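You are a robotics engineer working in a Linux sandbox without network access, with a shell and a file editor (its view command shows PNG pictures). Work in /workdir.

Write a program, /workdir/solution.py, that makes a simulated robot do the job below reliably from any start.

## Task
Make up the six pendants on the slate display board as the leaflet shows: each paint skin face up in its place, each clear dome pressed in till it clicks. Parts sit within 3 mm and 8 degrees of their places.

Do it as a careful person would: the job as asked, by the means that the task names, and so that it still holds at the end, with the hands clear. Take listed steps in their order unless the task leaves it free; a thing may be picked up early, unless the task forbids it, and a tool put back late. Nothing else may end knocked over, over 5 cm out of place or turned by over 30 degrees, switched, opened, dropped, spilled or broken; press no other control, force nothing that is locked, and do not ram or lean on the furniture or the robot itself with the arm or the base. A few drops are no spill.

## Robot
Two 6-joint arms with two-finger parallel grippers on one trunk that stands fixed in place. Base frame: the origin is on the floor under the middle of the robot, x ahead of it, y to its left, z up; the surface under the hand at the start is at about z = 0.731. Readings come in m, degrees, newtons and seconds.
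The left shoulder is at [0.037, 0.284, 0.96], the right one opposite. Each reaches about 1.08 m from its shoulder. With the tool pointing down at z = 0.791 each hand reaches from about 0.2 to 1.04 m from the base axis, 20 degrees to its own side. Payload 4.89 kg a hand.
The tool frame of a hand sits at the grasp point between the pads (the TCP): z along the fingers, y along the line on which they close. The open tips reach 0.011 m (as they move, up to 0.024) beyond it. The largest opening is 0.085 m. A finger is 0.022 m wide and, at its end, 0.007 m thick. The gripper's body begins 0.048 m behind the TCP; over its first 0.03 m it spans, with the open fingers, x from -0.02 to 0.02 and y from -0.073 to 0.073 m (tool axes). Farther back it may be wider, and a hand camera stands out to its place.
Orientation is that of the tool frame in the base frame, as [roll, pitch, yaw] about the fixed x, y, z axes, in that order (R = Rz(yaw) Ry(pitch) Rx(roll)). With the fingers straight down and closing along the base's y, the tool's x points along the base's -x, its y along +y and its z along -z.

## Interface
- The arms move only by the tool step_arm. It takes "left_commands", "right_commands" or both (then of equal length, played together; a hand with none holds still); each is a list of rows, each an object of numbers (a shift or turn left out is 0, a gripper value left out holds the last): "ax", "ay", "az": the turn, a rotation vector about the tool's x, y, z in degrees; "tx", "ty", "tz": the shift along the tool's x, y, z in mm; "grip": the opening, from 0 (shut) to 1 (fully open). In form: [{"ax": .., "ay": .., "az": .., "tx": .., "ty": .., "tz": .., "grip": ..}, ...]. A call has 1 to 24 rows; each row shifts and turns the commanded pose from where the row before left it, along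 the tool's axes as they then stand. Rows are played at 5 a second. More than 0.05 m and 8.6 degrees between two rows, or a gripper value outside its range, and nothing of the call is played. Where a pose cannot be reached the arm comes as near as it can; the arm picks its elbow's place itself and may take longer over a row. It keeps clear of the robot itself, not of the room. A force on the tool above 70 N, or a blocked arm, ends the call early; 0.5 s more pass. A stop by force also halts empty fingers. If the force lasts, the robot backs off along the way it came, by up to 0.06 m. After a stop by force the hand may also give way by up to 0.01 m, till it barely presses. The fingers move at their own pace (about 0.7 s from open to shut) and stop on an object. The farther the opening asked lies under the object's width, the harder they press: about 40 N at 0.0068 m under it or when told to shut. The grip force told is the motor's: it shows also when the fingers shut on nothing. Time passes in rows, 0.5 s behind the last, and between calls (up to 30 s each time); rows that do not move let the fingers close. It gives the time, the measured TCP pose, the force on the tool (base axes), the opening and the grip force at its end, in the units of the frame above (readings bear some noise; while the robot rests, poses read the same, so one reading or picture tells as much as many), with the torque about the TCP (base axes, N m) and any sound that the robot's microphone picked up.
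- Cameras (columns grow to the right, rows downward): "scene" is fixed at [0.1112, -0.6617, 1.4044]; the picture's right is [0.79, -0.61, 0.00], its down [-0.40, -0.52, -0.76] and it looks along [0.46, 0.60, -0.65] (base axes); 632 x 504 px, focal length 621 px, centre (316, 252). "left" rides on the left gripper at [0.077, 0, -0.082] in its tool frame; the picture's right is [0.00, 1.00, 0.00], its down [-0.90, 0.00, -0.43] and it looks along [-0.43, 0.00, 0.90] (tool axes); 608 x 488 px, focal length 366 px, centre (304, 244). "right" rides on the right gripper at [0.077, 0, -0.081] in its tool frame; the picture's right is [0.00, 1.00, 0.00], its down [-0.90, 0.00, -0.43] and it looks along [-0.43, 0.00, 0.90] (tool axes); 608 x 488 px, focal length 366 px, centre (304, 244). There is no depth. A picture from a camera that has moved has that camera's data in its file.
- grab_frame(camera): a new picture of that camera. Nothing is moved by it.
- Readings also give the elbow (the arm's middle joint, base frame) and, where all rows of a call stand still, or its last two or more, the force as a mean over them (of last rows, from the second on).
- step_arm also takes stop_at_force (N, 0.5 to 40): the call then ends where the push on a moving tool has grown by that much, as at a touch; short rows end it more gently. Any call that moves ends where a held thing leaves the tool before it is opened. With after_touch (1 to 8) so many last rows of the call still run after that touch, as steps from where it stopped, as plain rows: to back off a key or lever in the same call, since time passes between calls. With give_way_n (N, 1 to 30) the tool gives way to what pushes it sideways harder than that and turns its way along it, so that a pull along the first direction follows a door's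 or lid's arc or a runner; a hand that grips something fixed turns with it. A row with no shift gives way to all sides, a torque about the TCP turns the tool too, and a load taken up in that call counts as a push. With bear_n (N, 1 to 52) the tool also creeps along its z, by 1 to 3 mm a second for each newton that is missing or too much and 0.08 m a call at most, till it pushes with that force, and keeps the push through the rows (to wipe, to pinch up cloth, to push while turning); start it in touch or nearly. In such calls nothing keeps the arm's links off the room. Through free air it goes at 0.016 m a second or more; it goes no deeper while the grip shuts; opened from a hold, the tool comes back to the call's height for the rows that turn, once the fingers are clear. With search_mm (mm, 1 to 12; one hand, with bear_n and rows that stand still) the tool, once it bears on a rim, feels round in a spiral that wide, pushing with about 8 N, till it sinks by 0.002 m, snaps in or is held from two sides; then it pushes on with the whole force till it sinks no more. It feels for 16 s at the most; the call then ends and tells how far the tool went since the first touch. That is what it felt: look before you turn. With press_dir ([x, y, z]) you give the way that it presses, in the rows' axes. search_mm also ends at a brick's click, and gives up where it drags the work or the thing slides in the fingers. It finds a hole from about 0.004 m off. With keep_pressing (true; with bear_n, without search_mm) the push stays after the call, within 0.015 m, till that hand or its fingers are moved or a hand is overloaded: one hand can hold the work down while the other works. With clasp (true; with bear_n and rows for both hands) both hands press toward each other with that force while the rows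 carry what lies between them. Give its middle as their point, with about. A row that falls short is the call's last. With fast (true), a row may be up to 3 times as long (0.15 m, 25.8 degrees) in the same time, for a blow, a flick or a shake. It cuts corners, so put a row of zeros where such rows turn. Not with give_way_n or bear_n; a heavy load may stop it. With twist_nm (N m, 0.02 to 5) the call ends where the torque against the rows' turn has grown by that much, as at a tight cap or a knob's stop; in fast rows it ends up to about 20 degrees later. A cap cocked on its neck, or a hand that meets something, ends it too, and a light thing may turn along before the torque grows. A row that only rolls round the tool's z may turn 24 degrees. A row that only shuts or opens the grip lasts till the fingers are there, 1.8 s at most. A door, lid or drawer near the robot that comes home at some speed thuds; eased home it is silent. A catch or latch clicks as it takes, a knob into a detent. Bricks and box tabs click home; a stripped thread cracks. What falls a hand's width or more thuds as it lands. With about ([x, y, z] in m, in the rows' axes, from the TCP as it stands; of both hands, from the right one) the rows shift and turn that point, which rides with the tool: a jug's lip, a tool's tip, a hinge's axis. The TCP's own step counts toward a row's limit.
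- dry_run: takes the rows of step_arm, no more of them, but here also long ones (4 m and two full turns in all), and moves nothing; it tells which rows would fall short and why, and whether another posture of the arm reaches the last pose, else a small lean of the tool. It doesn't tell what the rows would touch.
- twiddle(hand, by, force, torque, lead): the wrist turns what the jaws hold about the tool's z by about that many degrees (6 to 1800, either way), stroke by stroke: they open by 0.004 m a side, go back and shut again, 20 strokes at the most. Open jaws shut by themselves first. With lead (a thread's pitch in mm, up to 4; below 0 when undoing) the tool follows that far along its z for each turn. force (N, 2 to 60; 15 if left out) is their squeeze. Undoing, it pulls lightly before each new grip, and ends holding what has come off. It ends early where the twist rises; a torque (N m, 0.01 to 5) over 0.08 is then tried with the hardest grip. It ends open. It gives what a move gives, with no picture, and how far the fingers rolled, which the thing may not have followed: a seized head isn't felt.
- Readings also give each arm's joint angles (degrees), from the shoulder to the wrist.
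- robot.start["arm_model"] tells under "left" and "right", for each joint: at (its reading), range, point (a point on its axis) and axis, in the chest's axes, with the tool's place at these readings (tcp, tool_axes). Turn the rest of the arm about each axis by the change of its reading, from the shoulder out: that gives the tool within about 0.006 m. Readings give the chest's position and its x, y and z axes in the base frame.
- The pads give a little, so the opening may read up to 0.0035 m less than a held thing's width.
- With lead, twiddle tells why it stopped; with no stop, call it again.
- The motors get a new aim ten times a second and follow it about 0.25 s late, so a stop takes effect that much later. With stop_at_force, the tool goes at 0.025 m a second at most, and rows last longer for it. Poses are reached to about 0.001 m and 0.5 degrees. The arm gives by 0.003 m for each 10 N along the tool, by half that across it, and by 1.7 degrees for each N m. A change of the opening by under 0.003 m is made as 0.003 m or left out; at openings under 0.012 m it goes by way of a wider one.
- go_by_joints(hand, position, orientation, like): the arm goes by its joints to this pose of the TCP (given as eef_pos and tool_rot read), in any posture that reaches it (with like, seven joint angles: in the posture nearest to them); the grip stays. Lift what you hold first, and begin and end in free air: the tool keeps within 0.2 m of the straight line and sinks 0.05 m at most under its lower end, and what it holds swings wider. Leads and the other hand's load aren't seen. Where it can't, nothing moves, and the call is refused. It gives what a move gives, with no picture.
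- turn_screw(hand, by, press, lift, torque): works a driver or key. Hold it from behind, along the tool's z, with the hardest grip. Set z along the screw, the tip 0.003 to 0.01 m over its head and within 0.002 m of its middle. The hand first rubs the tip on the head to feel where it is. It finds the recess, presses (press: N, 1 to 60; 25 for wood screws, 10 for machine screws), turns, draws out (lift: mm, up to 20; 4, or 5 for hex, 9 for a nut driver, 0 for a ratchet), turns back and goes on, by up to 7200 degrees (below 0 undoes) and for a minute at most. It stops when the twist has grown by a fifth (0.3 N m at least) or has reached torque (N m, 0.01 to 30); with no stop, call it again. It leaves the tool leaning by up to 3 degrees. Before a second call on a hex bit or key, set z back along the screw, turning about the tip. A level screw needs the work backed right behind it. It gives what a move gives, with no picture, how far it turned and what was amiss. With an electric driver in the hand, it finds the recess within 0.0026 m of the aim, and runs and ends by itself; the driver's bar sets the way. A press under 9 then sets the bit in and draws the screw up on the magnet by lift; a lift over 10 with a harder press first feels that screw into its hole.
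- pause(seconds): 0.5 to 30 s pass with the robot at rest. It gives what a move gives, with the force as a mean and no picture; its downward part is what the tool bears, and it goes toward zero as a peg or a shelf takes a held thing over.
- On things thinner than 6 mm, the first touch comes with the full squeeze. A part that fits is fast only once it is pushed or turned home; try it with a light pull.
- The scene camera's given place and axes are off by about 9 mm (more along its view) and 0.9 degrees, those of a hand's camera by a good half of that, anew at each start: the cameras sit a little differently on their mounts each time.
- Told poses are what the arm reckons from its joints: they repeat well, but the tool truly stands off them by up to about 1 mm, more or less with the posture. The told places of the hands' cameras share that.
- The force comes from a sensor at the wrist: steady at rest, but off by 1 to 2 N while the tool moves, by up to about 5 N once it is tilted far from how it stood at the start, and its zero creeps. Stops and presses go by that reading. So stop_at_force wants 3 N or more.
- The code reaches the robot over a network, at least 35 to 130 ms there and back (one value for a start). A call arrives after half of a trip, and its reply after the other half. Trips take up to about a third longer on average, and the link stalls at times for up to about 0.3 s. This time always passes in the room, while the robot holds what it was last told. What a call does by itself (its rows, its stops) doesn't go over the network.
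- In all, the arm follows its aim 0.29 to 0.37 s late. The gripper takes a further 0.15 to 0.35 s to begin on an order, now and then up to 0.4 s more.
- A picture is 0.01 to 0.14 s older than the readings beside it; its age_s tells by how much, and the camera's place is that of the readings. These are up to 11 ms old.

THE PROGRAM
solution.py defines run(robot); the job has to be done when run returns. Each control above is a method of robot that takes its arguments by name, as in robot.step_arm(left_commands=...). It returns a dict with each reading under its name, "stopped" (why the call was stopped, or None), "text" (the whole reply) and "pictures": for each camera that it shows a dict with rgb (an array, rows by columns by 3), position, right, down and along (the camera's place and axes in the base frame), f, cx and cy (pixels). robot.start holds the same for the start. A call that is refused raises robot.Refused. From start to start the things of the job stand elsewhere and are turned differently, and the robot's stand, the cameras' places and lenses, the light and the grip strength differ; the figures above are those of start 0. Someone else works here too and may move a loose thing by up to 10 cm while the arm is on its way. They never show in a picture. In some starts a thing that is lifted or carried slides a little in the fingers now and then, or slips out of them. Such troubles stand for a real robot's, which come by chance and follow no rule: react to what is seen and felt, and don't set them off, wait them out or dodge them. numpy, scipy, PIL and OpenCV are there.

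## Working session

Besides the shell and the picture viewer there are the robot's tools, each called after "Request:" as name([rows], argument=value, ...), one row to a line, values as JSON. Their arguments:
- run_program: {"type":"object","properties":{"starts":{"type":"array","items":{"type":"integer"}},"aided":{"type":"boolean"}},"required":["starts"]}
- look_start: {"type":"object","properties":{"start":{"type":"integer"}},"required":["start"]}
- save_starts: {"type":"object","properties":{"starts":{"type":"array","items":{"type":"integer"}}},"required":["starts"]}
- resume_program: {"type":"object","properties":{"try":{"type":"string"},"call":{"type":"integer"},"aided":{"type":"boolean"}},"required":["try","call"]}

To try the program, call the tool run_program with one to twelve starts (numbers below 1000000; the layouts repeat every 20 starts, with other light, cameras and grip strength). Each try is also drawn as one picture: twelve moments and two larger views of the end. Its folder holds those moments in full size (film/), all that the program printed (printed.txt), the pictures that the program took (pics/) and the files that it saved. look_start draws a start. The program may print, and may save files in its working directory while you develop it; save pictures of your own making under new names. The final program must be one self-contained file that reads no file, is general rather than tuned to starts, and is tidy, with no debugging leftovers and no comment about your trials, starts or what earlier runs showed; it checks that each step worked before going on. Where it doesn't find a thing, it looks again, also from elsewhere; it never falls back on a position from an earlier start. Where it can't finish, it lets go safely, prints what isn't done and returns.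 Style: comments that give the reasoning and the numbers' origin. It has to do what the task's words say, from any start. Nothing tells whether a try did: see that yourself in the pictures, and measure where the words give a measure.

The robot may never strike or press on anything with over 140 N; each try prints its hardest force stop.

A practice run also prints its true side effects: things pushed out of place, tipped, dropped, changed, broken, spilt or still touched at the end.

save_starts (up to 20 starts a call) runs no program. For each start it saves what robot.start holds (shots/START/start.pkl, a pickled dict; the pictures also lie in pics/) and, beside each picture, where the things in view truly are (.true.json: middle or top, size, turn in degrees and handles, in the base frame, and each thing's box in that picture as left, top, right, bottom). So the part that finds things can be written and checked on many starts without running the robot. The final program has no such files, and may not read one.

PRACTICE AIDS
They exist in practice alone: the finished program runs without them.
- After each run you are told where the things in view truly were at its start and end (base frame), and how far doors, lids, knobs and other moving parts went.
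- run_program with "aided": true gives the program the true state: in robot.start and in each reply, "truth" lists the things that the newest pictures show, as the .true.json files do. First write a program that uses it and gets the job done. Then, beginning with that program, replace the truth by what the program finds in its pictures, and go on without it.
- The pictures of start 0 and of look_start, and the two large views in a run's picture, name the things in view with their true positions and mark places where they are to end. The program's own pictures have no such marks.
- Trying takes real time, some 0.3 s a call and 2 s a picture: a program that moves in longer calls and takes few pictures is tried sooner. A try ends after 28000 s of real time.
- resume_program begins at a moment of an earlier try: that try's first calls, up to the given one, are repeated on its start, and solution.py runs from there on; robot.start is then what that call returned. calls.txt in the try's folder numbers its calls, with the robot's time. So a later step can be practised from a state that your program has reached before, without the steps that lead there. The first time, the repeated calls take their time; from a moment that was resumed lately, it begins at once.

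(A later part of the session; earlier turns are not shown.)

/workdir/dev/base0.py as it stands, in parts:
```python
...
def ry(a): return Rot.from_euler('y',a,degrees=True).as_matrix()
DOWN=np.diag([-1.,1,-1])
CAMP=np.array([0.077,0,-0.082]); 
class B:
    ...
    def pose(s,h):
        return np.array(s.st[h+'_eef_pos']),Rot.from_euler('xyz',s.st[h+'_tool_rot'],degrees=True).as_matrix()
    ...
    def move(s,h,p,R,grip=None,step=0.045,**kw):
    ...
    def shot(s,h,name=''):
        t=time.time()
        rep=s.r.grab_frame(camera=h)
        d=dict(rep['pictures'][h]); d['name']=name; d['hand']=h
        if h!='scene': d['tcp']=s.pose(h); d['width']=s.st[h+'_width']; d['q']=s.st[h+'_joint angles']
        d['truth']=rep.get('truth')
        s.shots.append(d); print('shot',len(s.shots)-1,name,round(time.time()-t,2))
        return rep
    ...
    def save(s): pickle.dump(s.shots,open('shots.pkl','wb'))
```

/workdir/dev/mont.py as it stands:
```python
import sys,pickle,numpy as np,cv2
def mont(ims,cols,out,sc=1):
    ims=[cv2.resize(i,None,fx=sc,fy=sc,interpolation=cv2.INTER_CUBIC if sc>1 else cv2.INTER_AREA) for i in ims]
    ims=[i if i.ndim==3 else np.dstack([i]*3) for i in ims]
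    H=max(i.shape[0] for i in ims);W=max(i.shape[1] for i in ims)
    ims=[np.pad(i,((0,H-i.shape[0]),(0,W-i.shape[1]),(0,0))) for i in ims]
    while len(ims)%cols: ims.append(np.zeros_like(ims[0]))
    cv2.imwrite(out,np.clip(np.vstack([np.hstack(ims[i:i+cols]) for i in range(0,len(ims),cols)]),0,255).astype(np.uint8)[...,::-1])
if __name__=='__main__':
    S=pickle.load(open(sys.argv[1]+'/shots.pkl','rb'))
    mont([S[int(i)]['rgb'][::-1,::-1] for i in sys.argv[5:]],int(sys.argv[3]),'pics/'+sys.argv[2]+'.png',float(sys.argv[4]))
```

```bash
cd /workdir; sed "s/'truth.*//" runs/004_start0/printed.txt | grep -v '^right_\|^chest\|^shot' | sed 's/  */ /g'
```

```text
left err [-0.7 -0.3 0.3] [ 0.1 -0.1 0. ] 2.3 [] 0.99 [6.6, 13.3, 0.0, 134.4, 147.8, 89.9, 6.6] [0.5, -0.3, 0.2]
arrive [449.3 239.7 800.3] [-179.9, 0.1, 180.0] [0.5, -0.3, 0.2] 0.0853 2.3 None [371.1 237.2 883. ] [-0.063 -0.092 0.086]
pause [449.7 240. 800.3] [-180.0, 0.0, 180.0] [0.4, -0.2, 0.1] 0.0853 3.4 None [371.8 237.6 882.9] [-0.063 -0.08 0.046]
pause [449.7 240. 800.3] [-180.0, 0.0, 180.0] [0.5, -0.5, -0.2] 0.0853 4.5 None [371.8 237.6 882.9] [-0.063 -0.08 0.046]
zero [449.7 240. 800.3] [-180.0, 0.0, 180.0] [0.5, -0.2, 0.0] 0.0853 5.5 None [371.8 237.6 882.9] [-0.063 -0.08 0.052]
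zero [449.7 240. 800.3] [-180.0, 0.0, 180.0] [0.4, -0.2, 0.2] 0.0853 6.4 None [371.8 237.5 882.9] [-0.063 -0.086 0.046]
tx 10 [440.3 239.7 800. ] [-180.0, 0.0, 180.0] [0.5, -0.5, 0.2] 0.0853 7.4 None [362.1 237.4 882.6] [-0.04 -0.08 0.086]
tx -10 [449.8 239.6 800.1] [-180.0, 0.0, 180.0] [-0.1, -0.4, -0.1] 0.0853 8.3 None [371.7 237.3 882.8] [-0.063 -0.08 0.011]
tx 0.3 [449.6 239.4 800. ] [-180.0, 0.0, 180.0] [0.1, -0.5, -0.1] 0.0853 9.3 None [371.5 237.3 882.7] [-0.063 -0.086 0.04 ]
tx 0.3 [449.6 239.5 800. ] [-180.0, 0.0, 180.0] [0.1, -0.3, 0.1] 0.0853 10.2 None [371.6 237.3 882.7] [-0.057 -0.086 0.046]
tx 0.3 [449.6 239.5 800. ] [-180.0, 0.0, 180.0] [-0.1, -0.3, -0.2] 0.0853 11.2 None [371.5 237.3 882.7] [-0.063 -0.08 0.04 ]
tx -0.3 [449.6 239.4 800. ] [-180.0, 0.0, 180.0] [0.1, -0.3, -0.1] 0.0853 12.1 None [371.5 237.3 882.7] [-0.057 -0.08 0.04 ]
tx -0.3 [449.6 239.4 800. ] [-180.0, 0.0, 180.0] [0.1, -0.4, -0.1] 0.0853 13.0 None [371.5 237.3 882.7] [-0.063 -0.086 0.04 ]
tx -0.3 [449.6 239.5 800. ] [-180.0, 0.0, 180.0] [-0.1, -0.3, 0.1] 0.0853 14.0 None [371.5 237.3 882.7] [-0.057 -0.086 0.04 ]
ty 10 [449.5 249.3 799.9] [-179.9, 0.0, 180.0] [0.5, -0.5, 0.2] 0.0853 14.9 None [371.7 247.6 882.5] [-0.063 -0.12 0.052]
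ty -10 [450.2 239.4 800. ] [-180.0, 0.0, 180.0] [-0.2, 0.2, 0.2] 0.0853 15.9 None [372.1 237.1 882.5] [-0.069 -0.034 0.034]
ty 0.3 [450.1 239.5 799.9] [-180.0, 0.0, 180.0] [-0.1, 0.2, 0.2] 0.0853 16.8 None [372.1 237.2 882.5] [-0.08 -0.08 0.034]
ty 0.3 [449.8 240.8 799.7] [-180.0, 0.0, 180.0] [0.0, 0.0, 0.3] 0.0853 17.8 None [371.9 238.7 882.4] [-0.069 -0.097 0.04 ]
ty 0.3 [449.8 240.8 799.7] [-180.0, 0.0, 180.0] [-0.1, 0.0, 0.0] 0.0853 18.7 None [371.9 238.6 882.4] [-0.063 -0.08 0.04 ]
ty -0.3 [449.8 240.8 799.7] [-180.0, 0.0, 180.0] [0.0, -0.1, 0.1] 0.0853 19.6 None [371.9 238.6 882.4] [-0.063 -0.08 0.04 ]
ty -0.3 [450. 239.4 799.8] [-180.0, 0.0, 180.0] [0.1, 0.1, -0.2] 0.0853 20.6 None [372. 237.3 882.5] [-0.057 -0.069 0.034]
ty -0.3 [450. 239.4 799.8] [-180.0, 0.0, 180.0] [0.2, -0.3, -0.1] 0.0853 21.5 None [372. 237.3 882.5] [-0.063 -0.08 0.029]
tz 10 [449.7 239.4 790.6] [-180.0, 0.0, 180.0] [0.3, -0.2, 0.7] 0.0853 22.4 None [372.2 237.3 873.3] [-0.052 -0.08 0.029]
tz -10 [449.6 239.6 799.9] [-180.0, 0.0, 180.0] [-0.1, -0.1, -0.4] 0.0853 23.4 None [371.8 237.4 882.7] [-0.063 -0.08 0.063]
tz 0.3 [449.6 239.6 799.8] [-180.0, 0.0, 180.0] [0.0, -0.1, -0.5] 0.0853 24.3 None [371.8 237.4 882.6] [-0.069 -0.074 0.04 ]
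tz 0.3 [449.6 239.6 799.8] [-180.0, 0.0, 180.0] [0.0, -0.1, -0.3] 0.0853 25.3 None [371.8 237.4 882.6] [-0.063 -0.074 0.04 ]
tz 0.3 [449.6 239.6 799.8] [-180.0, 0.0, 180.0] [0.0, 0.0, -0.6] 0.0853 26.2 None [371.8 237.4 882.6] [-0.063 -0.074 0.046]
tz -0.3 [449.6 239.6 799.8] [-180.0, 0.0, 180.0] [-0.1, -0.1, -0.5] 0.0853 27.1 None [371.8 237.4 882.6] [-0.063 -0.074 0.04 ]
tz -0.3 [449.6 239.6 799.8] [-180.0, 0.0, 180.0] [0.1, -0.4, -0.3] 0.0853 28.1 None [371.8 237.4 882.6] [-0.063 -0.074 0.046]
tz -0.3 [449.6 239.6 799.8] [-180.0, 0.0, 180.0] [-0.1, -0.3, -0.5] 0.0853 29.0 None [371.8 237.4 882.6] [-0.063 -0.074 0.04 ]
tx 40 zz [409.6 239.8 800.4] [-180.0, 0.0, 180.0] [0.5, -0.2, 0.1] 0.0853 30.4 None [331.7 237.4 883. ] [-0.074 -0.08 0.034]
tx -40 zz [449.9 239.5 800.4] [-180.0, 0.0, 180.0] [0.0, -0.2, 0.4] 0.0853 31.7 None [371.9 237. 882.9] [-0.052 -0.092 0.017]
left err [-0.4 0. 0. ] [0. 0. 0.] 32.6 [] 0.4 [6.6, 19.2, 0.0, 135.4, 154.6, 90.0, 6.6] [-0.3, 0.0, 0.5]
above [449.6 240. 765. ] [-180.0, 0.0, 180.0] [-0.3, 0.0, 0.5] 0.0853 32.6 None [371.8 238. 847.3] [-0.046 -0.063 0.006]
touch 85 [449.6 240.1 759.6] [-179.9, 0.0, 180.0] [0.6, -0.4, 0.7] 0.0853 34.6 stopped in row 7 (left hand): the force on the tool changed by as much as was asked; the commanded pose now lies on the row's line, as far along as the tool got [372. 237.8 842.3] [-0.057 -0.149 0.052]
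time: 34.6
left_eef_pos: [0.4496, 0.2401, 0.7596]
left_tool_rot: [-179.9, 0.0, 180.0]
left_ft_force: [0.6, -0.4, 0.7]
left_torque: [0.01, 0.1, 0.02]
left_width: 0.0853
left_grasp_force: 0.1
left_joint angles: [6.6, 20.2, 0.0, 135.6, 155.7, 89.9, 6.5]
left_elbow: [0.205, 0.3959, 1.359]
left joints allow a turn about the tool's z of: [180.0, -160.0]
stopped in row 7 (left hand): the force on the tool changed by as much as was asked; the commanded pose now lies on the row's line, as far along as the tool got
up [449.6 240.1 759.7] [-180.0, 0.0, 180.0] [0.8, -0.4, 0.9] 0.0853 36.0 None [372. 237.7 842.4] [-0.063 -0.115 0.046]
up [449.8 239.8 760.7] [-180.0, 0.0, 180.0] [0.3, -0.1, 0.5] 0.0853 37.4 None [371.9 237.6 843.4] [-0.057 -0.092 0.04 ]
up [449.8 239.9 760.7] [-180.0, 0.0, 180.0] [0.5, -0.1, 0.6] 0.0853 38.7 None [371.9 237.6 843.4] [-0.057 -0.092 0.04 ]
left err [ 0.3 0.6 -0.1] [0. 0. 0.] 40.3 [] 0.6 [6.5, 19.2, 0.0, 135.4, 154.6, 90.0, 6.5] [0.2, -0.1, -0.3]
above [450.3 240.6 764.9] [-180.0, 0.0, 180.0] [0.2, -0.1, -0.3] 0.0583 40.3 None [372.4 238.6 848. ] [-0.074 -0.092 0.04 ]
touch 58 [450.1 240. 750.2] [-180.0, 0.0, 180.0] [0.3, -0.6, 0.4] 0.0583 43.9 stopped in row 15 (left hand): the force on the tool changed by as much as was asked; the commanded pose now lies on the row's line, as far along as the tool got [372.1 237.9 832.7] [-0.057 -0.097 0.029]
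up [450.1 240. 750.2] [-180.0, 0.0, 180.0] [0.4, -0.5, 0.2] 0.0583 45.3 None [372.1 237.9 832.7] [-0.057 -0.097 0.034]
up [450. 240.2 751.2] [-180.0, 0.0, 180.0] [0.0, -0.2, 0.3] 0.0583 46.6 None [372.1 238. 834. ] [-0.052 -0.074 0.052]
up [450. 240.2 751.2] [-180.0, 0.0, 180.0] [0.0, -0.5, 0.2] 0.0583 48.0 None [372.1 238. 834. ] [-0.052 -0.074 0.052]
left err [0.1 0.2 0.4] [0. 0. 0.] 49.5 [] 0.59 [6.6, 19.2, 0.0, 135.4, 154.5, 90.0, 6.6] [0.2, -0.4, -0.2]
above [450.1 240.2 765.4] [-180.0, 0.0, 180.0] [0.2, -0.4, -0.2] 0.0403 49.5 None [372. 238. 848.3] [-0.063 -0.08 0.046]
touch 40 [450.3 240.1 753.4] [-180.0, 0.0, 180.0] [0.5, -0.1, 1.0] 0.0403 52.6 stopped in row 12 (left hand): the force on the tool changed by as much as was asked; the commanded pose now lies on the row's line, as far along as the tool got [372.5 238.1 835.8] [-0.08 -0.109 0.011]
up [450.4 240.1 753.4] [-180.0, 0.0, 180.0] [0.4, -0.1, 0.6] 0.0403 54.0 None [372.5 238.1 835.8] [-0.08 -0.103 0.029]
up [450.2 240.1 754.3] [-180.0, 0.0, 180.0] [0.3, -0.1, 0.3] 0.0403 55.4 None [372.4 238.1 837.1] [-0.052 -0.086 0.04 ]
up [450.2 240.1 754.2] [-180.0, 0.0, 180.0] [0.5, -0.1, 0.5] 0.0403 56.7 None [372.4 238.1 837.1] [-0.052 -0.086 0.04 ]
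left err [0.5 0.3 0.9] [0. 0. 0.] 58.3 [] 0.68 [6.6, 19.1, 0.0, 135.3, 154.4, 90.0, 6.6] [0.0, -0.6, 0.1]
above [450.5 240.3 765.9] [-180.0, 0.0, 180.0] [0.0, -0.6, 0.1] 0.0 58.3 None [372.3 238.1 848.5] [-0.052 -0.08 0.057]
touch 0 [450.3 240.1 754.7] [-180.0, 0.0, 180.0] [0.2, 0.0, 0.3] 0.0 61.3 stopped in row 12 (left hand): the force on the tool changed by as much as was asked; the commanded pose now lies on the row's line, as far along as the tool got [372.6 238. 837.5] [-0.057 -0.074 0.029]
up [450.3 240.1 754.7] [-180.0, 0.0, 180.0] [0.2, 0.1, 0.4] 0.0 62.7 None [372.7 238. 837.5] [-0.057 -0.074 0.034]
up [450.6 240.2 755.8] [-180.0, 0.0, 180.0] [0.1, -0.2, 0.0] 0.0 64.1 None [372.7 238. 838.4] [-0.063 -0.097 0.052]
up [450.6 240.2 755.8] [-180.0, 0.0, 180.0] [0.0, -0.1, -0.2] 0.0 65.4 None [372.7 238. 838.4] [-0.063 -0.097 0.052]
left err [-1.3 -0.2 0.2] [0.1 0. 0. ] 66.7 [] 0.56 [-2.1, 3.1, 0.0, 135.1, 138.2, 89.9, -2.1] [0.4, -0.8, -0.1]
(0.36, 0.42) 0 0 0.06 {'stopped': None, 'every row is in reach': '', 
(0.34, 0.42) 0 0 0.06 {'stopped': None, 'every row is in reach': '', 
(0.32, 0.42) 0 0 0.07 {'stopped': None, 'left hand would fall short': "row 1 (row 1: the arm would meet the robot's body; short by 0.02 m and 0.0 degrees; no clear posture reaches the last pose from here; it does with the tool turned by [-11.0, 11.0, 0.0] degrees about the base axes)", 
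(0.32, 0.42) 0 90 0.08 {'stopped': None, 'left hand would fall short': "row 1 (row 1: the arm would meet the robot's body; short by 0.02 m and 9.0 degrees; no clear posture reaches the last pose from here; it does with the tool turned by [0.0, -15.0, 0.0] degrees about the base axes)", 
(0.32, 0.42) 0 -90 0.08 {'stopped': None, 'left hand would fall short': "row 1 (row 1: the arm would meet the robot's body; short by 0.02 m and 9.0 degrees; no clear posture reaches the last pose from here; it does with the tool turned by [0.0, 15.0, 0.0] degrees about the base axes)", 
(0.3, 0.42) 0 90 0.08 {'stopped': None, 'left hand would fall short': "row 1 (row 1: the arm would meet the robot's body; short by 0.043 m and 18.0 degrees; another posture of the arm reaches the last pose)", 
(0.28, 0.42) 25 0 0.07 {'stopped': None, 'every row is in reach': '', 
(0.23, 0.42) 25 0 0.07 {'stopped': None, 'every row is in reach': '', 
(0.23, 0.42) 35 0 0.07 {'stopped': None, 'every row is in reach': '', 
(0.21, 0.42) 45 0 0.07 {'stopped': None, 'every row is in reach': '', 
(0.23, 0.14) 0 0 0.07 {'stopped': None, 'every row is in reach': '', 
(0.23, 0.14) 0 90 0.08 {'stopped': None, 'left hand would fall short': "row 1 (row 1: the arm would meet the robot's body; short by 0.01 m and 3.0 degrees; no clear posture reaches the last pose from here; it does with the tool turned by [-11.0, 11.0, 0.0] degrees about the base axes)", 
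(0.26, 0.14) 0 0 0.07 {'stopped': None, 'every row is in reach': '', 
(0.28, 0.14) 0 0 0.07 {'stopped': None, 'every row is in reach': '', 
(0.97, 0.42) 0 0 0.07 {'stopped': None, 'every row is in reach': '', 
(0.99, 0.42) 0 0 0.09 {'stopped': None, 'left hand would fall short': 'row 1 (row 1: joint 3 at its end (1 is at the shoulder); short by 0.004 m and 0.0 degrees; no clear posture reaches the last pose from here; it does with the tool turned by [21.0, -21.0, 0.0] degrees about the base axes)', 
(1.05, 0.42) -25 0 0.08 {'stopped': None, 'every row is in reach': '', 
```

```bash
cd /workdir; cat dev/base0.py > solution.py; cat >> solution.py <<'E'
def run(robot):
    import io,contextlib
    b=B(robot)
    with contextlib.redirect_stdout(io.StringIO()) as f:
        for h,s in(('left',1),('right',-1)):
            p,R=b.pose(h); p[2]=1.08; b.move(h,p,DOWN)
        b.move('right',[.5,-.5,1.08],DOWN)
        for h,pts in(('left',[(.68,.2,8),(.48,.2,25),(.50,.58,25),(.70,.58,8)]),('right',[(.5,-.35,25),(.48,-.05,25),(.68,-.08,8),(.7,-.35,8)])):
            for x,y,t in pts:
                R=DOWN@ry(t); b.move(h,np.array([x,y,1.15])-R@CAMP,R); b.shot(h,'survey')
    open('log.txt','w').write(f.getvalue())
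    b.save()
E
python3 dev/mont.py runs/004_start0 z 4 0.8 0 1 2 3
```

```text
(no output)
```

Request:
run_program(starts=[20,21,22,23,24,25,26,27,28,29], aided=true)

```text
start 20: the program ran to its end; ended at 22 s after 19 calls; force stops 0; side effects: none; picture: runs/005_start20/film.png
truly, at the start (base frame, m): slate display board middle [0.547, 0.093, 0.754], turned 170.0 degrees; display strip middle [0.352, 0.114, 0.752], turned -104.0 degrees; display strip middle [0.578, 0.477, 0.752], turned -60.0 degrees; pendant bezel middle [0.455, 0.362, 0.751], turned 140.0 degrees; red paint skin disc middle [0.626, -0.104, 0.766], turned -90.0 degrees; pendant bezel middle [0.318, 0.487, 0.751], turned -79.0 degrees; yellow paint skin disc middle [0.627, -0.228, 0.766], turned -90.0 degrees; pendant bezel middle [0.353, 0.299, 0.751], turned -165.0 degrees; green paint skin disc middle [0.564, -0.104, 0.766], turned -90.0 degrees; pendant bezel middle [0.559, 0.329, 0.751], turned -169.0 degrees; blue paint skin disc middle [0.565, -0.228, 0.766], turned -90.0 degrees; pendant bezel middle [0.761, 0.391, 0.751], turned -27.0 degrees; purple paint skin disc middle [0.564, -0.166, 0.766], turned -90.0 degrees; pendant bezel middle [0.455, 0.446, 0.751], turned -44.0 degrees; pink paint skin disc middle [0.626, -0.166, 0.766], turned -90.0 degrees; clear dome middle [0.469, -0.328, 0.752], turned -82.0 degrees
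truly, at the end (base frame, m): slate display board middle [0.547, 0.093, 0.754], turned 170.0 degrees; display strip middle [0.352, 0.114, 0.752], turned -104.0 degrees; display strip middle [0.578, 0.477, 0.752], turned -60.0 degrees; pendant bezel middle [0.455, 0.362, 0.751], turned 140.0 degrees; red paint skin disc middle [0.626, -0.104, 0.766], turned -90.0 degrees; pendant bezel middle [0.318, 0.487, 0.751], turned -79.0 degrees; yellow paint skin disc middle [0.627, -0.228, 0.766], turned -90.0 degrees; pendant bezel middle [0.353, 0.299, 0.751], turned -165.0 degrees; pendant bezel middle [0.559, 0.329, 0.751], turned -169.0 degrees; pendant bezel middle [0.761, 0.391, 0.751], turned -27.0 degrees; pendant bezel middle [0.455, 0.446, 0.751], turned -44.0 degrees; pink paint skin disc middle [0.626, -0.166, 0.766], turned -90.0 degrees; clear dome middle [0.578, -0.342, 0.752], turned 34.0 degrees; clear dome middle [0.307, -0.019, 0.752], turned 144.0 degrees; skin rest middle [0.595, -0.166, 0.754], turned -90.0 degrees; poured clock disc middle [0.534, -0.606, 0.776], turned -90.0 degrees

start 21: the program ran to its end; ended at 21 s after 19 calls; force stops 0; side effects: none; picture: runs/005_start21/film.png
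truly, at the start (base frame, m): slate display board middle [0.503, 0.082, 0.741], turned 98.0 degrees; display strip middle [0.297, 0.064, 0.739], turned -93.0 degrees; display strip middle [0.531, 0.325, 0.739], turned -87.0 degrees; red paint skin disc middle [0.568, -0.128, 0.753], turned -95.0 degrees; pendant bezel middle [0.443, 0.266, 0.738], turned 76.0 degrees; yellow paint skin disc middle [0.558, -0.251, 0.753], turned -95.0 degrees; pendant bezel middle [0.35, 0.217, 0.738], turned 58.0 degrees; green paint skin disc middle [0.506, -0.123, 0.753], turned -95.0 degrees; pendant bezel middle [0.447, 0.44, 0.738], turned 90.0 degrees; blue paint skin disc middle [0.497, -0.246, 0.753], turned -95.0 degrees; purple paint skin disc middle [0.501, -0.184, 0.753], turned -95.0 degrees; pendant bezel middle [0.66, 0.279, 0.738], turned 14.0 degrees; pink paint skin disc middle [0.563, -0.189, 0.753], turned -95.0 degrees; clear dome middle [0.362, 0.041, 0.739], turned -108.0 degrees; clear dome middle [0.403, -0.367, 0.739], turned 61.0 degrees; clear dome middle [0.332, -0.269, 0.745], turned -117.0 degrees
truly, at the end (base frame, m): slate display board middle [0.503, 0.082, 0.741], turned 98.0 degrees; display strip middle [0.297, 0.064, 0.739], turned -93.0 degrees; display strip middle [0.531, 0.325, 0.739], turned -87.0 degrees; red paint skin disc middle [0.568, -0.128, 0.753], turned -95.0 degrees; pendant bezel middle [0.443, 0.266, 0.738], turned 76.0 degrees; yellow paint skin disc middle [0.558, -0.251, 0.753], turned -95.0 degrees; pendant bezel middle [0.35, 0.217, 0.738], turned 58.0 degrees; green paint skin disc middle [0.506, -0.123, 0.753], turned -95.0 degrees; pendant bezel middle [0.447, 0.44, 0.738], turned 90.0 degrees; blue paint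 skin disc middle [0.497, -0.246, 0.753], turned -95.0 degrees; purple paint skin disc middle [0.501, -0.184, 0.753], turned -95.0 degrees; pendant bezel middle [0.66, 0.279, 0.738], turned 14.0 degrees; pink paint skin disc middle [0.563, -0.189, 0.753], turned -95.0 degrees; clear dome middle [0.362, 0.041, 0.739], turned -108.0 degrees; clear dome middle [0.403, -0.367, 0.739], turned 61.0 degrees; clear dome middle [0.332, -0.269, 0.745], turned -117.0 degrees

start 22: the program ran to its end; ended at 20 s after 19 calls; force stops 0; side effects: none; picture: runs/005_start22/film.png
truly, at the start (base frame, m): slate display board middle [0.765, 0.171, 0.746], turned 103.0 degrees; display strip middle [0.604, 0.177, 0.744], turned 84.0 degrees; display strip middle [0.803, 0.557, 0.744], turned -90.0 degrees; pendant bezel middle [0.522, 0.33, 0.743], turned -10.0 degrees; red paint skin disc middle [0.804, -0.06, 0.758], turned -89.0 degrees; pendant bezel middle [0.646, 0.568, 0.743], turned -45.0 degrees; yellow paint skin disc middle [0.807, -0.184, 0.758], turned -89.0 degrees; pendant bezel middle [0.852, 0.376, 0.743], turned 123.0 degrees; green paint skin disc middle [0.742, -0.061, 0.758], turned -89.0 degrees; pendant bezel middle [0.709, 0.482, 0.743], turned -155.0 degrees; blue paint skin disc middle [0.745, -0.185, 0.758], turned -89.0 degrees; pendant bezel middle [0.757, 0.343, 0.743], turned -170.0 degrees; purple paint skin disc middle [0.744, -0.123, 0.758], turned -89.0 degrees; pendant bezel middle [0.57, 0.485, 0.743], turned -44.0 degrees; pink paint skin disc middle [0.806, -0.122, 0.758], turned -89.0 degrees; clear dome middle [0.639, -0.134, 0.751], turned -35.0 degrees
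truly, at the end (base frame, m): slate display board middle [0.765, 0.171, 0.746], turned 103.0 degrees; display strip middle [0.604, 0.177, 0.744], turned 84.0 degrees; display strip middle [0.803, 0.557, 0.744], turned -90.0 degrees; pendant bezel middle [0.522, 0.33, 0.743], turned -10.0 degrees; red paint skin disc middle [0.804, -0.06, 0.758], turned -89.0 degrees; pendant bezel middle [0.646, 0.568, 0.743], turned -45.0 degrees; yellow paint skin disc middle [0.807, -0.184, 0.758], turned -89.0 degrees; pendant bezel middle [0.852, 0.376, 0.743], turned 123.0 degrees; green paint skin disc middle [0.742, -0.061, 0.758], turned -89.0 degrees; pendant bezel middle [0.709, 0.482, 0.743], turned -155.0 degrees; blue paint skin disc middle [0.745, -0.185, 0.758], turned -89.0 degrees; pendant bezel middle [0.757, 0.343, 0.743], turned -170.0 degrees; purple paint skin disc middle [0.744, -0.123, 0.758], turned -89.0 degrees; pendant bezel middle [0.57, 0.485, 0.743], turned -44.0 degrees; pink paint skin disc middle [0.806, -0.122, 0.758], turned -89.0 degrees; clear dome middle [0.639, -0.134, 0.751], turned -35.0 degrees

start 23: the program ran to its end; ended at 25 s after 19 calls; force stops 0; side effects: none; picture: runs/005_start23/film.png
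truly, at the start (base frame, m): slate display board middle [0.665, 0.138, 0.739], turned -82.0 degrees; display strip middle [0.507, 0.168, 0.737], turned -100.0 degrees; display strip middle [0.821, 0.406, 0.737], turned -77.0 degrees; pendant bezel middle [0.533, 0.3, 0.735], turned -87.0 degrees; red paint skin disc middle [0.703, -0.056, 0.751], turned -105.0 degrees; pendant bezel middle [0.663, 0.513, 0.735], turned 160.0 degrees; yellow paint skin disc middle [0.671, -0.176, 0.751], turned -105.0 degrees; pendant bezel middle [0.663, 0.448, 0.735], turned -101.0 degrees; green paint skin disc middle [0.643, -0.04, 0.751], turned -105.0 degrees; pendant bezel middle [0.466, 0.393, 0.735], turned 39.0 degrees; blue paint skin disc middle [0.611, -0.159, 0.751], turned -105.0 degrees; pendant bezel middle [0.678, 0.312, 0.735], turned -140.0 degrees; purple paint skin disc middle [0.627, -0.1, 0.751], turned -105.0 degrees; pendant bezel middle [0.534, 0.558, 0.735], turned 175.0 degrees; pink paint skin disc middle [0.687, -0.116, 0.751], turned -105.0 degrees; clear dome middle [0.447, -0.091, 0.743], turned 63.0 degrees
truly, at the end (base frame, m): slate display board middle [0.665, 0.138, 0.739], turned -82.0 degrees; display strip middle [0.507, 0.168, 0.737], turned -100.0 degrees; display strip middle [0.821, 0.406, 0.737], turned -77.0 degrees; pendant bezel middle [0.533, 0.3, 0.735], turned -87.0 degrees; red paint skin disc middle [0.703, -0.056, 0.751], turned -105.0 degrees; pendant bezel middle [0.663, 0.513, 0.735], turned 160.0 degrees; yellow paint skin disc middle [0.671, -0.176, 0.751], turned -105.0 degrees; pendant bezel middle [0.663, 0.448, 0.735], turned -101.0 degrees; green paint skin disc middle [0.643, -0.04, 0.751], turned -105.0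 degrees; pendant bezel middle [0.466, 0.393, 0.735], turned 39.0 degrees; blue paint skin disc middle [0.611, -0.159, 0.751], turned -105.0 degrees; pendant bezel middle [0.678, 0.312, 0.735], turned -140.0 degrees; purple paint skin disc middle [0.627, -0.1, 0.751], turned -105.0 degrees; pendant bezel middle [0.534, 0.558, 0.735], turned 175.0 degrees; pink paint skin disc middle [0.687, -0.116, 0.751], turned -105.0 degrees; clear dome middle [0.447, -0.091, 0.743], turned 63.0 degrees

start 24: the program ran to its end; ended at 26 s after 19 calls; force stops 0; side effects: none; picture: runs/005_start24/film.png
truly, at the start (base frame, m): slate display board middle [0.559, 0.261, 0.747], turned 13.0 degrees; display strip middle [0.376, 0.442, 0.745], turned -78.0 degrees; display strip middle [0.562, 0.545, 0.745], turned -69.0 degrees; pendant bezel middle [0.482, 0.467, 0.744], turned -43.0 degrees; red paint skin disc middle [0.628, 0.115, 0.759], turned -81.0 degrees; pendant bezel middle [0.513, 0.391, 0.744], turned 87.0 degrees; yellow paint skin disc middle [0.647, -0.007, 0.759], turned -81.0 degrees; pendant bezel middle [0.315, 0.609, 0.744], turned 158.0 degrees; green paint skin disc middle [0.567, 0.106, 0.759], turned -81.0 degrees; pendant bezel middle [0.443, 0.575, 0.744], turned -134.0 degrees; blue paint skin disc middle [0.586, -0.017, 0.759], turned -81.0 degrees; pendant bezel middle [0.325, 0.754, 0.744], turned -50.0 degrees; purple paint skin disc middle [0.576, 0.045, 0.759], turned -81.0 degrees; pendant bezel middle [0.277, 0.45, 0.744], turned -94.0 degrees; pink paint skin disc middle [0.638, 0.054, 0.759], turned -81.0 degrees; clear dome middle [0.668, -0.115, 0.745], turned -62.0 degrees
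truly, at the end (base frame, m): slate display board middle [0.559, 0.261, 0.747], turned 13.0 degrees; display strip middle [0.376, 0.442, 0.745], turned -78.0 degrees; display strip middle [0.562, 0.545, 0.745], turned -69.0 degrees; pendant bezel middle [0.482, 0.467, 0.744], turned -43.0 degrees; red paint skin disc middle [0.628, 0.115, 0.759], turned -81.0 degrees; pendant bezel middle [0.513, 0.391, 0.744], turned 87.0 degrees; pendant bezel middle [0.315, 0.609, 0.744], turned 158.0 degrees; pendant bezel middle [0.443, 0.575, 0.744], turned -134.0 degrees; pendant bezel middle [0.325, 0.754, 0.744], turned -50.0 degrees; pendant bezel middle [0.277, 0.45, 0.744], turned -94.0 degrees; clear dome middle [0.668, -0.115, 0.745], turned -62.0 degrees; clear dome middle [0.374, 0.196, 0.745], turned 158.0 degrees; clear dome middle [0.58, -0.122, 0.745], turned -97.0 degrees; clear dome middle [0.328, 0.301, 0.745], turned 7.0 degrees; clear dome middle [0.36, -0.057, 0.745], turned -24.0 degrees; poured clock disc middle [0.654, -0.393, 0.769], turned -78.0 degrees

start 25: the program ran to its end; ended at 24 s after 19 calls; force stops 0; side effects: none; picture: runs/005_start25/film.png
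truly, at the start (base frame, m): slate display board middle [0.567, -0.031, 0.753], turned -123.0 degrees; display strip middle [0.394, 0.009, 0.751], turned -99.0 degrees; display strip middle [0.679, 0.208, 0.751], turned 92.0 degrees; pendant bezel middle [0.634, 0.359, 0.75], turned 1.0 degrees; red paint skin disc middle [0.591, -0.223, 0.765], turned -99.0 degrees; pendant bezel middle [0.368, 0.153, 0.75], turned 137.0 degrees; yellow paint skin disc middle [0.571, -0.345, 0.765], turned -99.0 degrees; pendant bezel middle [0.308, -0.061, 0.75], turned -7.0 degrees; green paint skin disc middle [0.529, -0.213, 0.765], turned -99.0 degrees; pendant bezel middle [0.517, 0.399, 0.75], turned -143.0 degrees; blue paint skin disc middle [0.51, -0.335, 0.765], turned -99.0 degrees; pendant bezel middle [0.427, 0.313, 0.75], turned -126.0 degrees; purple paint skin disc middle [0.52, -0.274, 0.765], turned -99.0 degrees; pendant bezel middle [0.508, 0.306, 0.75], turned 82.0 degrees; pink paint skin disc middle [0.581, -0.284, 0.765], turned -99.0 degrees; clear dome middle [0.359, -0.246, 0.757], turned 83.0 degrees
truly, at the end (base frame, m): slate display board middle [0.567, -0.031, 0.753], turned -123.0 degrees; display strip middle [0.394, 0.009, 0.751], turned -99.0 degrees; display strip middle [0.679, 0.208, 0.751], turned 92.0 degrees; pendant bezel middle [0.634, 0.359, 0.75], turned 1.0 degrees; red paint skin disc middle [0.591, -0.223, 0.765], turned -99.0 degrees; pendant bezel middle [0.368, 0.153, 0.75], turned 137.0 degrees; yellow paint skin disc middle [0.571, -0.345, 0.765], turned -99.0 degrees; pendant bezel middle [0.308, -0.061, 0.75], turned -7.0 degrees; pendant bezel middle [0.517, 0.399, 0.75], turned -143.0 degrees; blue paint skin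 disc middle [0.51, -0.335, 0.765], turned -99.0 degrees; pendant bezel middle [0.427, 0.313, 0.75], turned -126.0 degrees; purple paint skin disc middle [0.52, -0.274, 0.765], turned -99.0 degrees; pendant bezel middle [0.508, 0.306, 0.75], turned 82.0 degrees; pink paint skin disc middle [0.581, -0.284, 0.765], turned -99.0 degrees; clear dome middle [0.303, -0.413, 0.751], turned -17.0 degrees; clear dome middle [0.739, -0.341, 0.751], turned 104.0 degrees

start 26: the program ran to its end; ended at 24 s after 19 calls; force stops 0; side effects: none; picture: runs/005_start26/film.png
truly, at the start (base frame, m): slate display board middle [0.701, 0.235, 0.741], turned -104.0 degrees; display strip middle [0.496, 0.205, 0.739], turned -103.0 degrees; display strip middle [0.779, 0.568, 0.739], turned 27.0 degrees; pendant bezel middle [0.573, 0.478, 0.737], turned 51.0 degrees; red paint skin disc middle [0.764, 0.002, 0.753], turned -87.0 degrees; pendant bezel middle [0.452, 0.5, 0.737], turned -56.0 degrees; yellow paint skin disc middle [0.77, -0.122, 0.753], turned -87.0 degrees; pendant bezel middle [0.525, 0.397, 0.737], turned 176.0 degrees; green paint skin disc middle [0.702, -0.001, 0.753], turned -87.0 degrees; pendant bezel middle [0.428, 0.395, 0.737], turned -2.0 degrees; blue paint skin disc middle [0.709, -0.125, 0.753], turned -87.0 degrees; pendant bezel middle [0.53, 0.612, 0.737], turned 57.0 degrees; purple paint skin disc middle [0.705, -0.063, 0.753], turned -87.0 degrees; pendant bezel middle [0.727, 0.425, 0.737], turned 84.0 degrees; pink paint skin disc middle [0.767, -0.06, 0.753], turned -87.0 degrees; clear dome middle [0.623, 0.026, 0.744], turned 56.0 degrees
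truly, at the end (base frame, m): slate display board middle [0.701, 0.235, 0.741], turned -104.0 degrees; display strip middle [0.496, 0.205, 0.739], turned -103.0 degrees; display strip middle [0.779, 0.568, 0.739], turned 27.0 degrees; pendant bezel middle [0.573, 0.478, 0.737], turned 51.0 degrees; red paint skin disc middle [0.764, 0.002, 0.753], turned -87.0 degrees; pendant bezel middle [0.452, 0.5, 0.737], turned -56.0 degrees; yellow paint skin disc middle [0.77, -0.122, 0.753], turned -87.0 degrees; pendant bezel middle [0.525, 0.397, 0.737], turned 176.0 degrees; green paint skin disc middle [0.702, -0.001, 0.753], turned -87.0 degrees; pendant bezel middle [0.428, 0.395, 0.737], turned -2.0 degrees; blue paint skin disc middle [0.709, -0.125, 0.753], turned -87.0 degrees; pendant bezel middle [0.53, 0.612, 0.737], turned 57.0 degrees; purple paint skin disc middle [0.705, -0.063, 0.753], turned -87.0 degrees; pendant bezel middle [0.727, 0.425, 0.737], turned 84.0 degrees; pink paint skin disc middle [0.767, -0.06, 0.753], turned -87.0 degrees; clear dome middle [0.595, -0.227, 0.739], turned -137.0 degrees

start 27: the program ran to its end; ended at 24 s after 19 calls; force stops 0; side effects: none; picture: runs/005_start27/film.png
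truly, at the start (base frame, m): slate display board middle [0.654, 0.168, 0.742], turned -81.0 degrees; display strip middle [0.46, 0.184, 0.74], turned 91.0 degrees; display strip middle [0.515, 0.557, 0.74], turned -83.0 degrees; pendant bezel middle [0.714, 0.363, 0.738], turned -35.0 degrees; red paint skin disc middle [0.748, -0.005, 0.754], turned -92.0 degrees; pendant bezel middle [0.764, 0.505, 0.738], turned 174.0 degrees; yellow paint skin disc middle [0.744, -0.129, 0.754], turned -92.0 degrees; pendant bezel middle [0.613, 0.37, 0.738], turned -139.0 degrees; green paint skin disc middle [0.686, -0.003, 0.754], turned -92.0 degrees; pendant bezel middle [0.391, 0.341, 0.738], turned 36.0 degrees; blue paint skin disc middle [0.682, -0.127, 0.754], turned -92.0 degrees; pendant bezel middle [0.457, 0.425, 0.738], turned 135.0 degrees; purple paint skin disc middle [0.684, -0.065, 0.754], turned -92.0 degrees; pendant bezel middle [0.534, 0.355, 0.738], turned -91.0 degrees; pink paint skin disc middle [0.746, -0.067, 0.754], turned -92.0 degrees; clear dome middle [0.53, -0.219, 0.74], turned -119.0 degrees
truly, at the end (base frame, m): slate display board middle [0.654, 0.168, 0.742], turned -81.0 degrees; display strip middle [0.46, 0.184, 0.74], turned 91.0 degrees; pendant bezel middle [0.714, 0.363, 0.738], turned -35.0 degrees; red paint skin disc middle [0.748, -0.005, 0.754], turned -92.0 degrees; pendant bezel middle [0.764, 0.505, 0.738], turned 174.0 degrees; yellow paint skin disc middle [0.744, -0.129, 0.754], turned -92.0 degrees; pendant bezel middle [0.613, 0.37, 0.738], turned -139.0 degrees; green paint skin disc middle [0.686, -0.003, 0.754], turned -92.0 degrees; pendant bezel middle [0.391, 0.341, 0.738], turned 36.0 degrees; blue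 paint skin disc middle [0.682, -0.127, 0.754], turned -92.0 degrees; purple paint skin disc middle [0.684, -0.065, 0.754], turned -92.0 degrees; pendant bezel middle [0.534, 0.355, 0.738], turned -91.0 degrees; pink paint skin disc middle [0.746, -0.067, 0.754], turned -92.0 degrees; clear dome middle [0.53, -0.219, 0.74], turned -119.0 degrees; clear dome middle [0.916, -0.135, 0.74], turned 159.0 degrees; clear dome middle [0.502, -0.068, 0.746], turned -82.0 degrees

start 28: the program ran to its end; ended at 22 s after 19 calls; force stops 0; side effects: none; picture: runs/005_start28/film.png
truly, at the start (base frame, m): slate display board middle [0.674, 0.148, 0.748], turned -89.0 degrees; display strip middle [0.52, 0.212, 0.746], turned -86.0 degrees; display strip middle [0.732, 0.388, 0.746], turned 82.0 degrees; pendant bezel middle [0.524, 0.372, 0.745], turned 140.0 degrees; red paint skin disc middle [0.751, -0.05, 0.76], turned -86.0 degrees; pendant bezel middle [0.519, 0.588, 0.745], turned -71.0 degrees; yellow paint skin disc middle [0.761, -0.173, 0.76], turned -86.0 degrees; pendant bezel middle [0.542, 0.496, 0.745], turned 33.0 degrees; green paint skin disc middle [0.69, -0.055, 0.76], turned -86.0 degrees; pendant bezel middle [0.429, 0.353, 0.745], turned 153.0 degrees; blue paint skin disc middle [0.699, -0.178, 0.76], turned -86.0 degrees; pendant bezel middle [0.626, 0.341, 0.745], turned -30.0 degrees; purple paint skin disc middle [0.694, -0.116, 0.76], turned -86.0 degrees; pendant bezel middle [0.417, 0.506, 0.745], turned -66.0 degrees; pink paint skin disc middle [0.756, -0.112, 0.76], turned -86.0 degrees; clear dome middle [0.582, -0.077, 0.752], turned -89.0 degrees
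truly, at the end (base frame, m): slate display board middle [0.674, 0.148, 0.748], turned -89.0 degrees; display strip middle [0.52, 0.212, 0.746], turned -86.0 degrees; display strip middle [0.732, 0.388, 0.746], turned 82.0 degrees; pendant bezel middle [0.524, 0.372, 0.745], turned 140.0 degrees; red paint skin disc middle [0.751, -0.05, 0.76], turned -86.0 degrees; pendant bezel middle [0.519, 0.588, 0.745], turned -71.0 degrees; yellow paint skin disc middle [0.761, -0.173, 0.76], turned -86.0 degrees; pendant bezel middle [0.542, 0.496, 0.745], turned 33.0 degrees; green paint skin disc middle [0.69, -0.055, 0.76], turned -86.0 degrees; pendant bezel middle [0.429, 0.353, 0.745], turned 153.0 degrees; blue paint skin disc middle [0.699, -0.178, 0.76], turned -86.0 degrees; pendant bezel middle [0.626, 0.341, 0.745], turned -30.0 degrees; purple paint skin disc middle [0.694, -0.116, 0.76], turned -86.0 degrees; pendant bezel middle [0.417, 0.506, 0.745], turned -66.0 degrees; pink paint skin disc middle [0.756, -0.112, 0.76], turned -86.0 degrees; clear dome middle [0.582, -0.077, 0.752], turned -89.0 degrees

start 29: the program ran to its end; ended at 24 s after 19 calls; force stops 0; side effects: none; picture: runs/005_start29/film.png
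truly, at the start (base frame, m): slate display board middle [0.621, 0.132, 0.741], turned -88.0 degrees; display strip middle [0.373, 0.147, 0.739], turned 99.0 degrees; display strip middle [0.622, 0.425, 0.739], turned -23.0 degrees; pendant bezel middle [0.392, 0.49, 0.738], turned 108.0 degrees; red paint skin disc middle [0.721, -0.03, 0.753], turned -80.0 degrees; pendant bezel middle [0.401, 0.417, 0.738], turned 78.0 degrees; yellow paint skin disc middle [0.742, -0.152, 0.753], turned -80.0 degrees; pendant bezel middle [0.43, 0.343, 0.738], turned 57.0 degrees; green paint skin disc middle [0.66, -0.04, 0.753], turned -80.0 degrees; pendant bezel middle [0.502, 0.557, 0.738], turned -176.0 degrees; blue paint skin disc middle [0.681, -0.162, 0.753], turned -80.0 degrees; pendant bezel middle [0.43, 0.568, 0.738], turned 97.0 degrees; purple paint skin disc middle [0.67, -0.101, 0.753], turned -80.0 degrees; pendant bezel middle [0.517, 0.286, 0.738], turned 9.0 degrees; pink paint skin disc middle [0.732, -0.091, 0.753], turned -80.0 degrees; clear dome middle [0.494, 0.038, 0.74], turned 110.0 degrees
truly, at the end (base frame, m): slate display board middle [0.621, 0.132, 0.741], turned -88.0 degrees; display strip middle [0.373, 0.147, 0.739], turned 99.0 degrees; display strip middle [0.622, 0.425, 0.739], turned -23.0 degrees; pendant bezel middle [0.392, 0.49, 0.738], turned 108.0 degrees; red paint skin disc middle [0.721, -0.03, 0.753], turned -80.0 degrees; pendant bezel middle [0.401, 0.417, 0.738], turned 78.0 degrees; yellow paint skin disc middle [0.742, -0.152, 0.753], turned -80.0 degrees; pendant bezel middle [0.43, 0.343, 0.738], turned 57.0 degrees; green paint skin disc middle [0.66, -0.04, 0.753], turned -80.0 degrees; pendant bezel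 middle [0.502, 0.557, 0.738], turned -176.0 degrees; blue paint skin disc middle [0.681, -0.162, 0.753], turned -80.0 degrees; pendant bezel middle [0.43, 0.568, 0.738], turned 97.0 degrees; purple paint skin disc middle [0.67, -0.101, 0.753], turned -80.0 degrees; pendant bezel middle [0.517, 0.286, 0.738], turned 9.0 degrees; pink paint skin disc middle [0.732, -0.091, 0.753], turned -80.0 degrees; clear dome middle [0.55, -0.057, 0.746], turned 28.0 degrees
```

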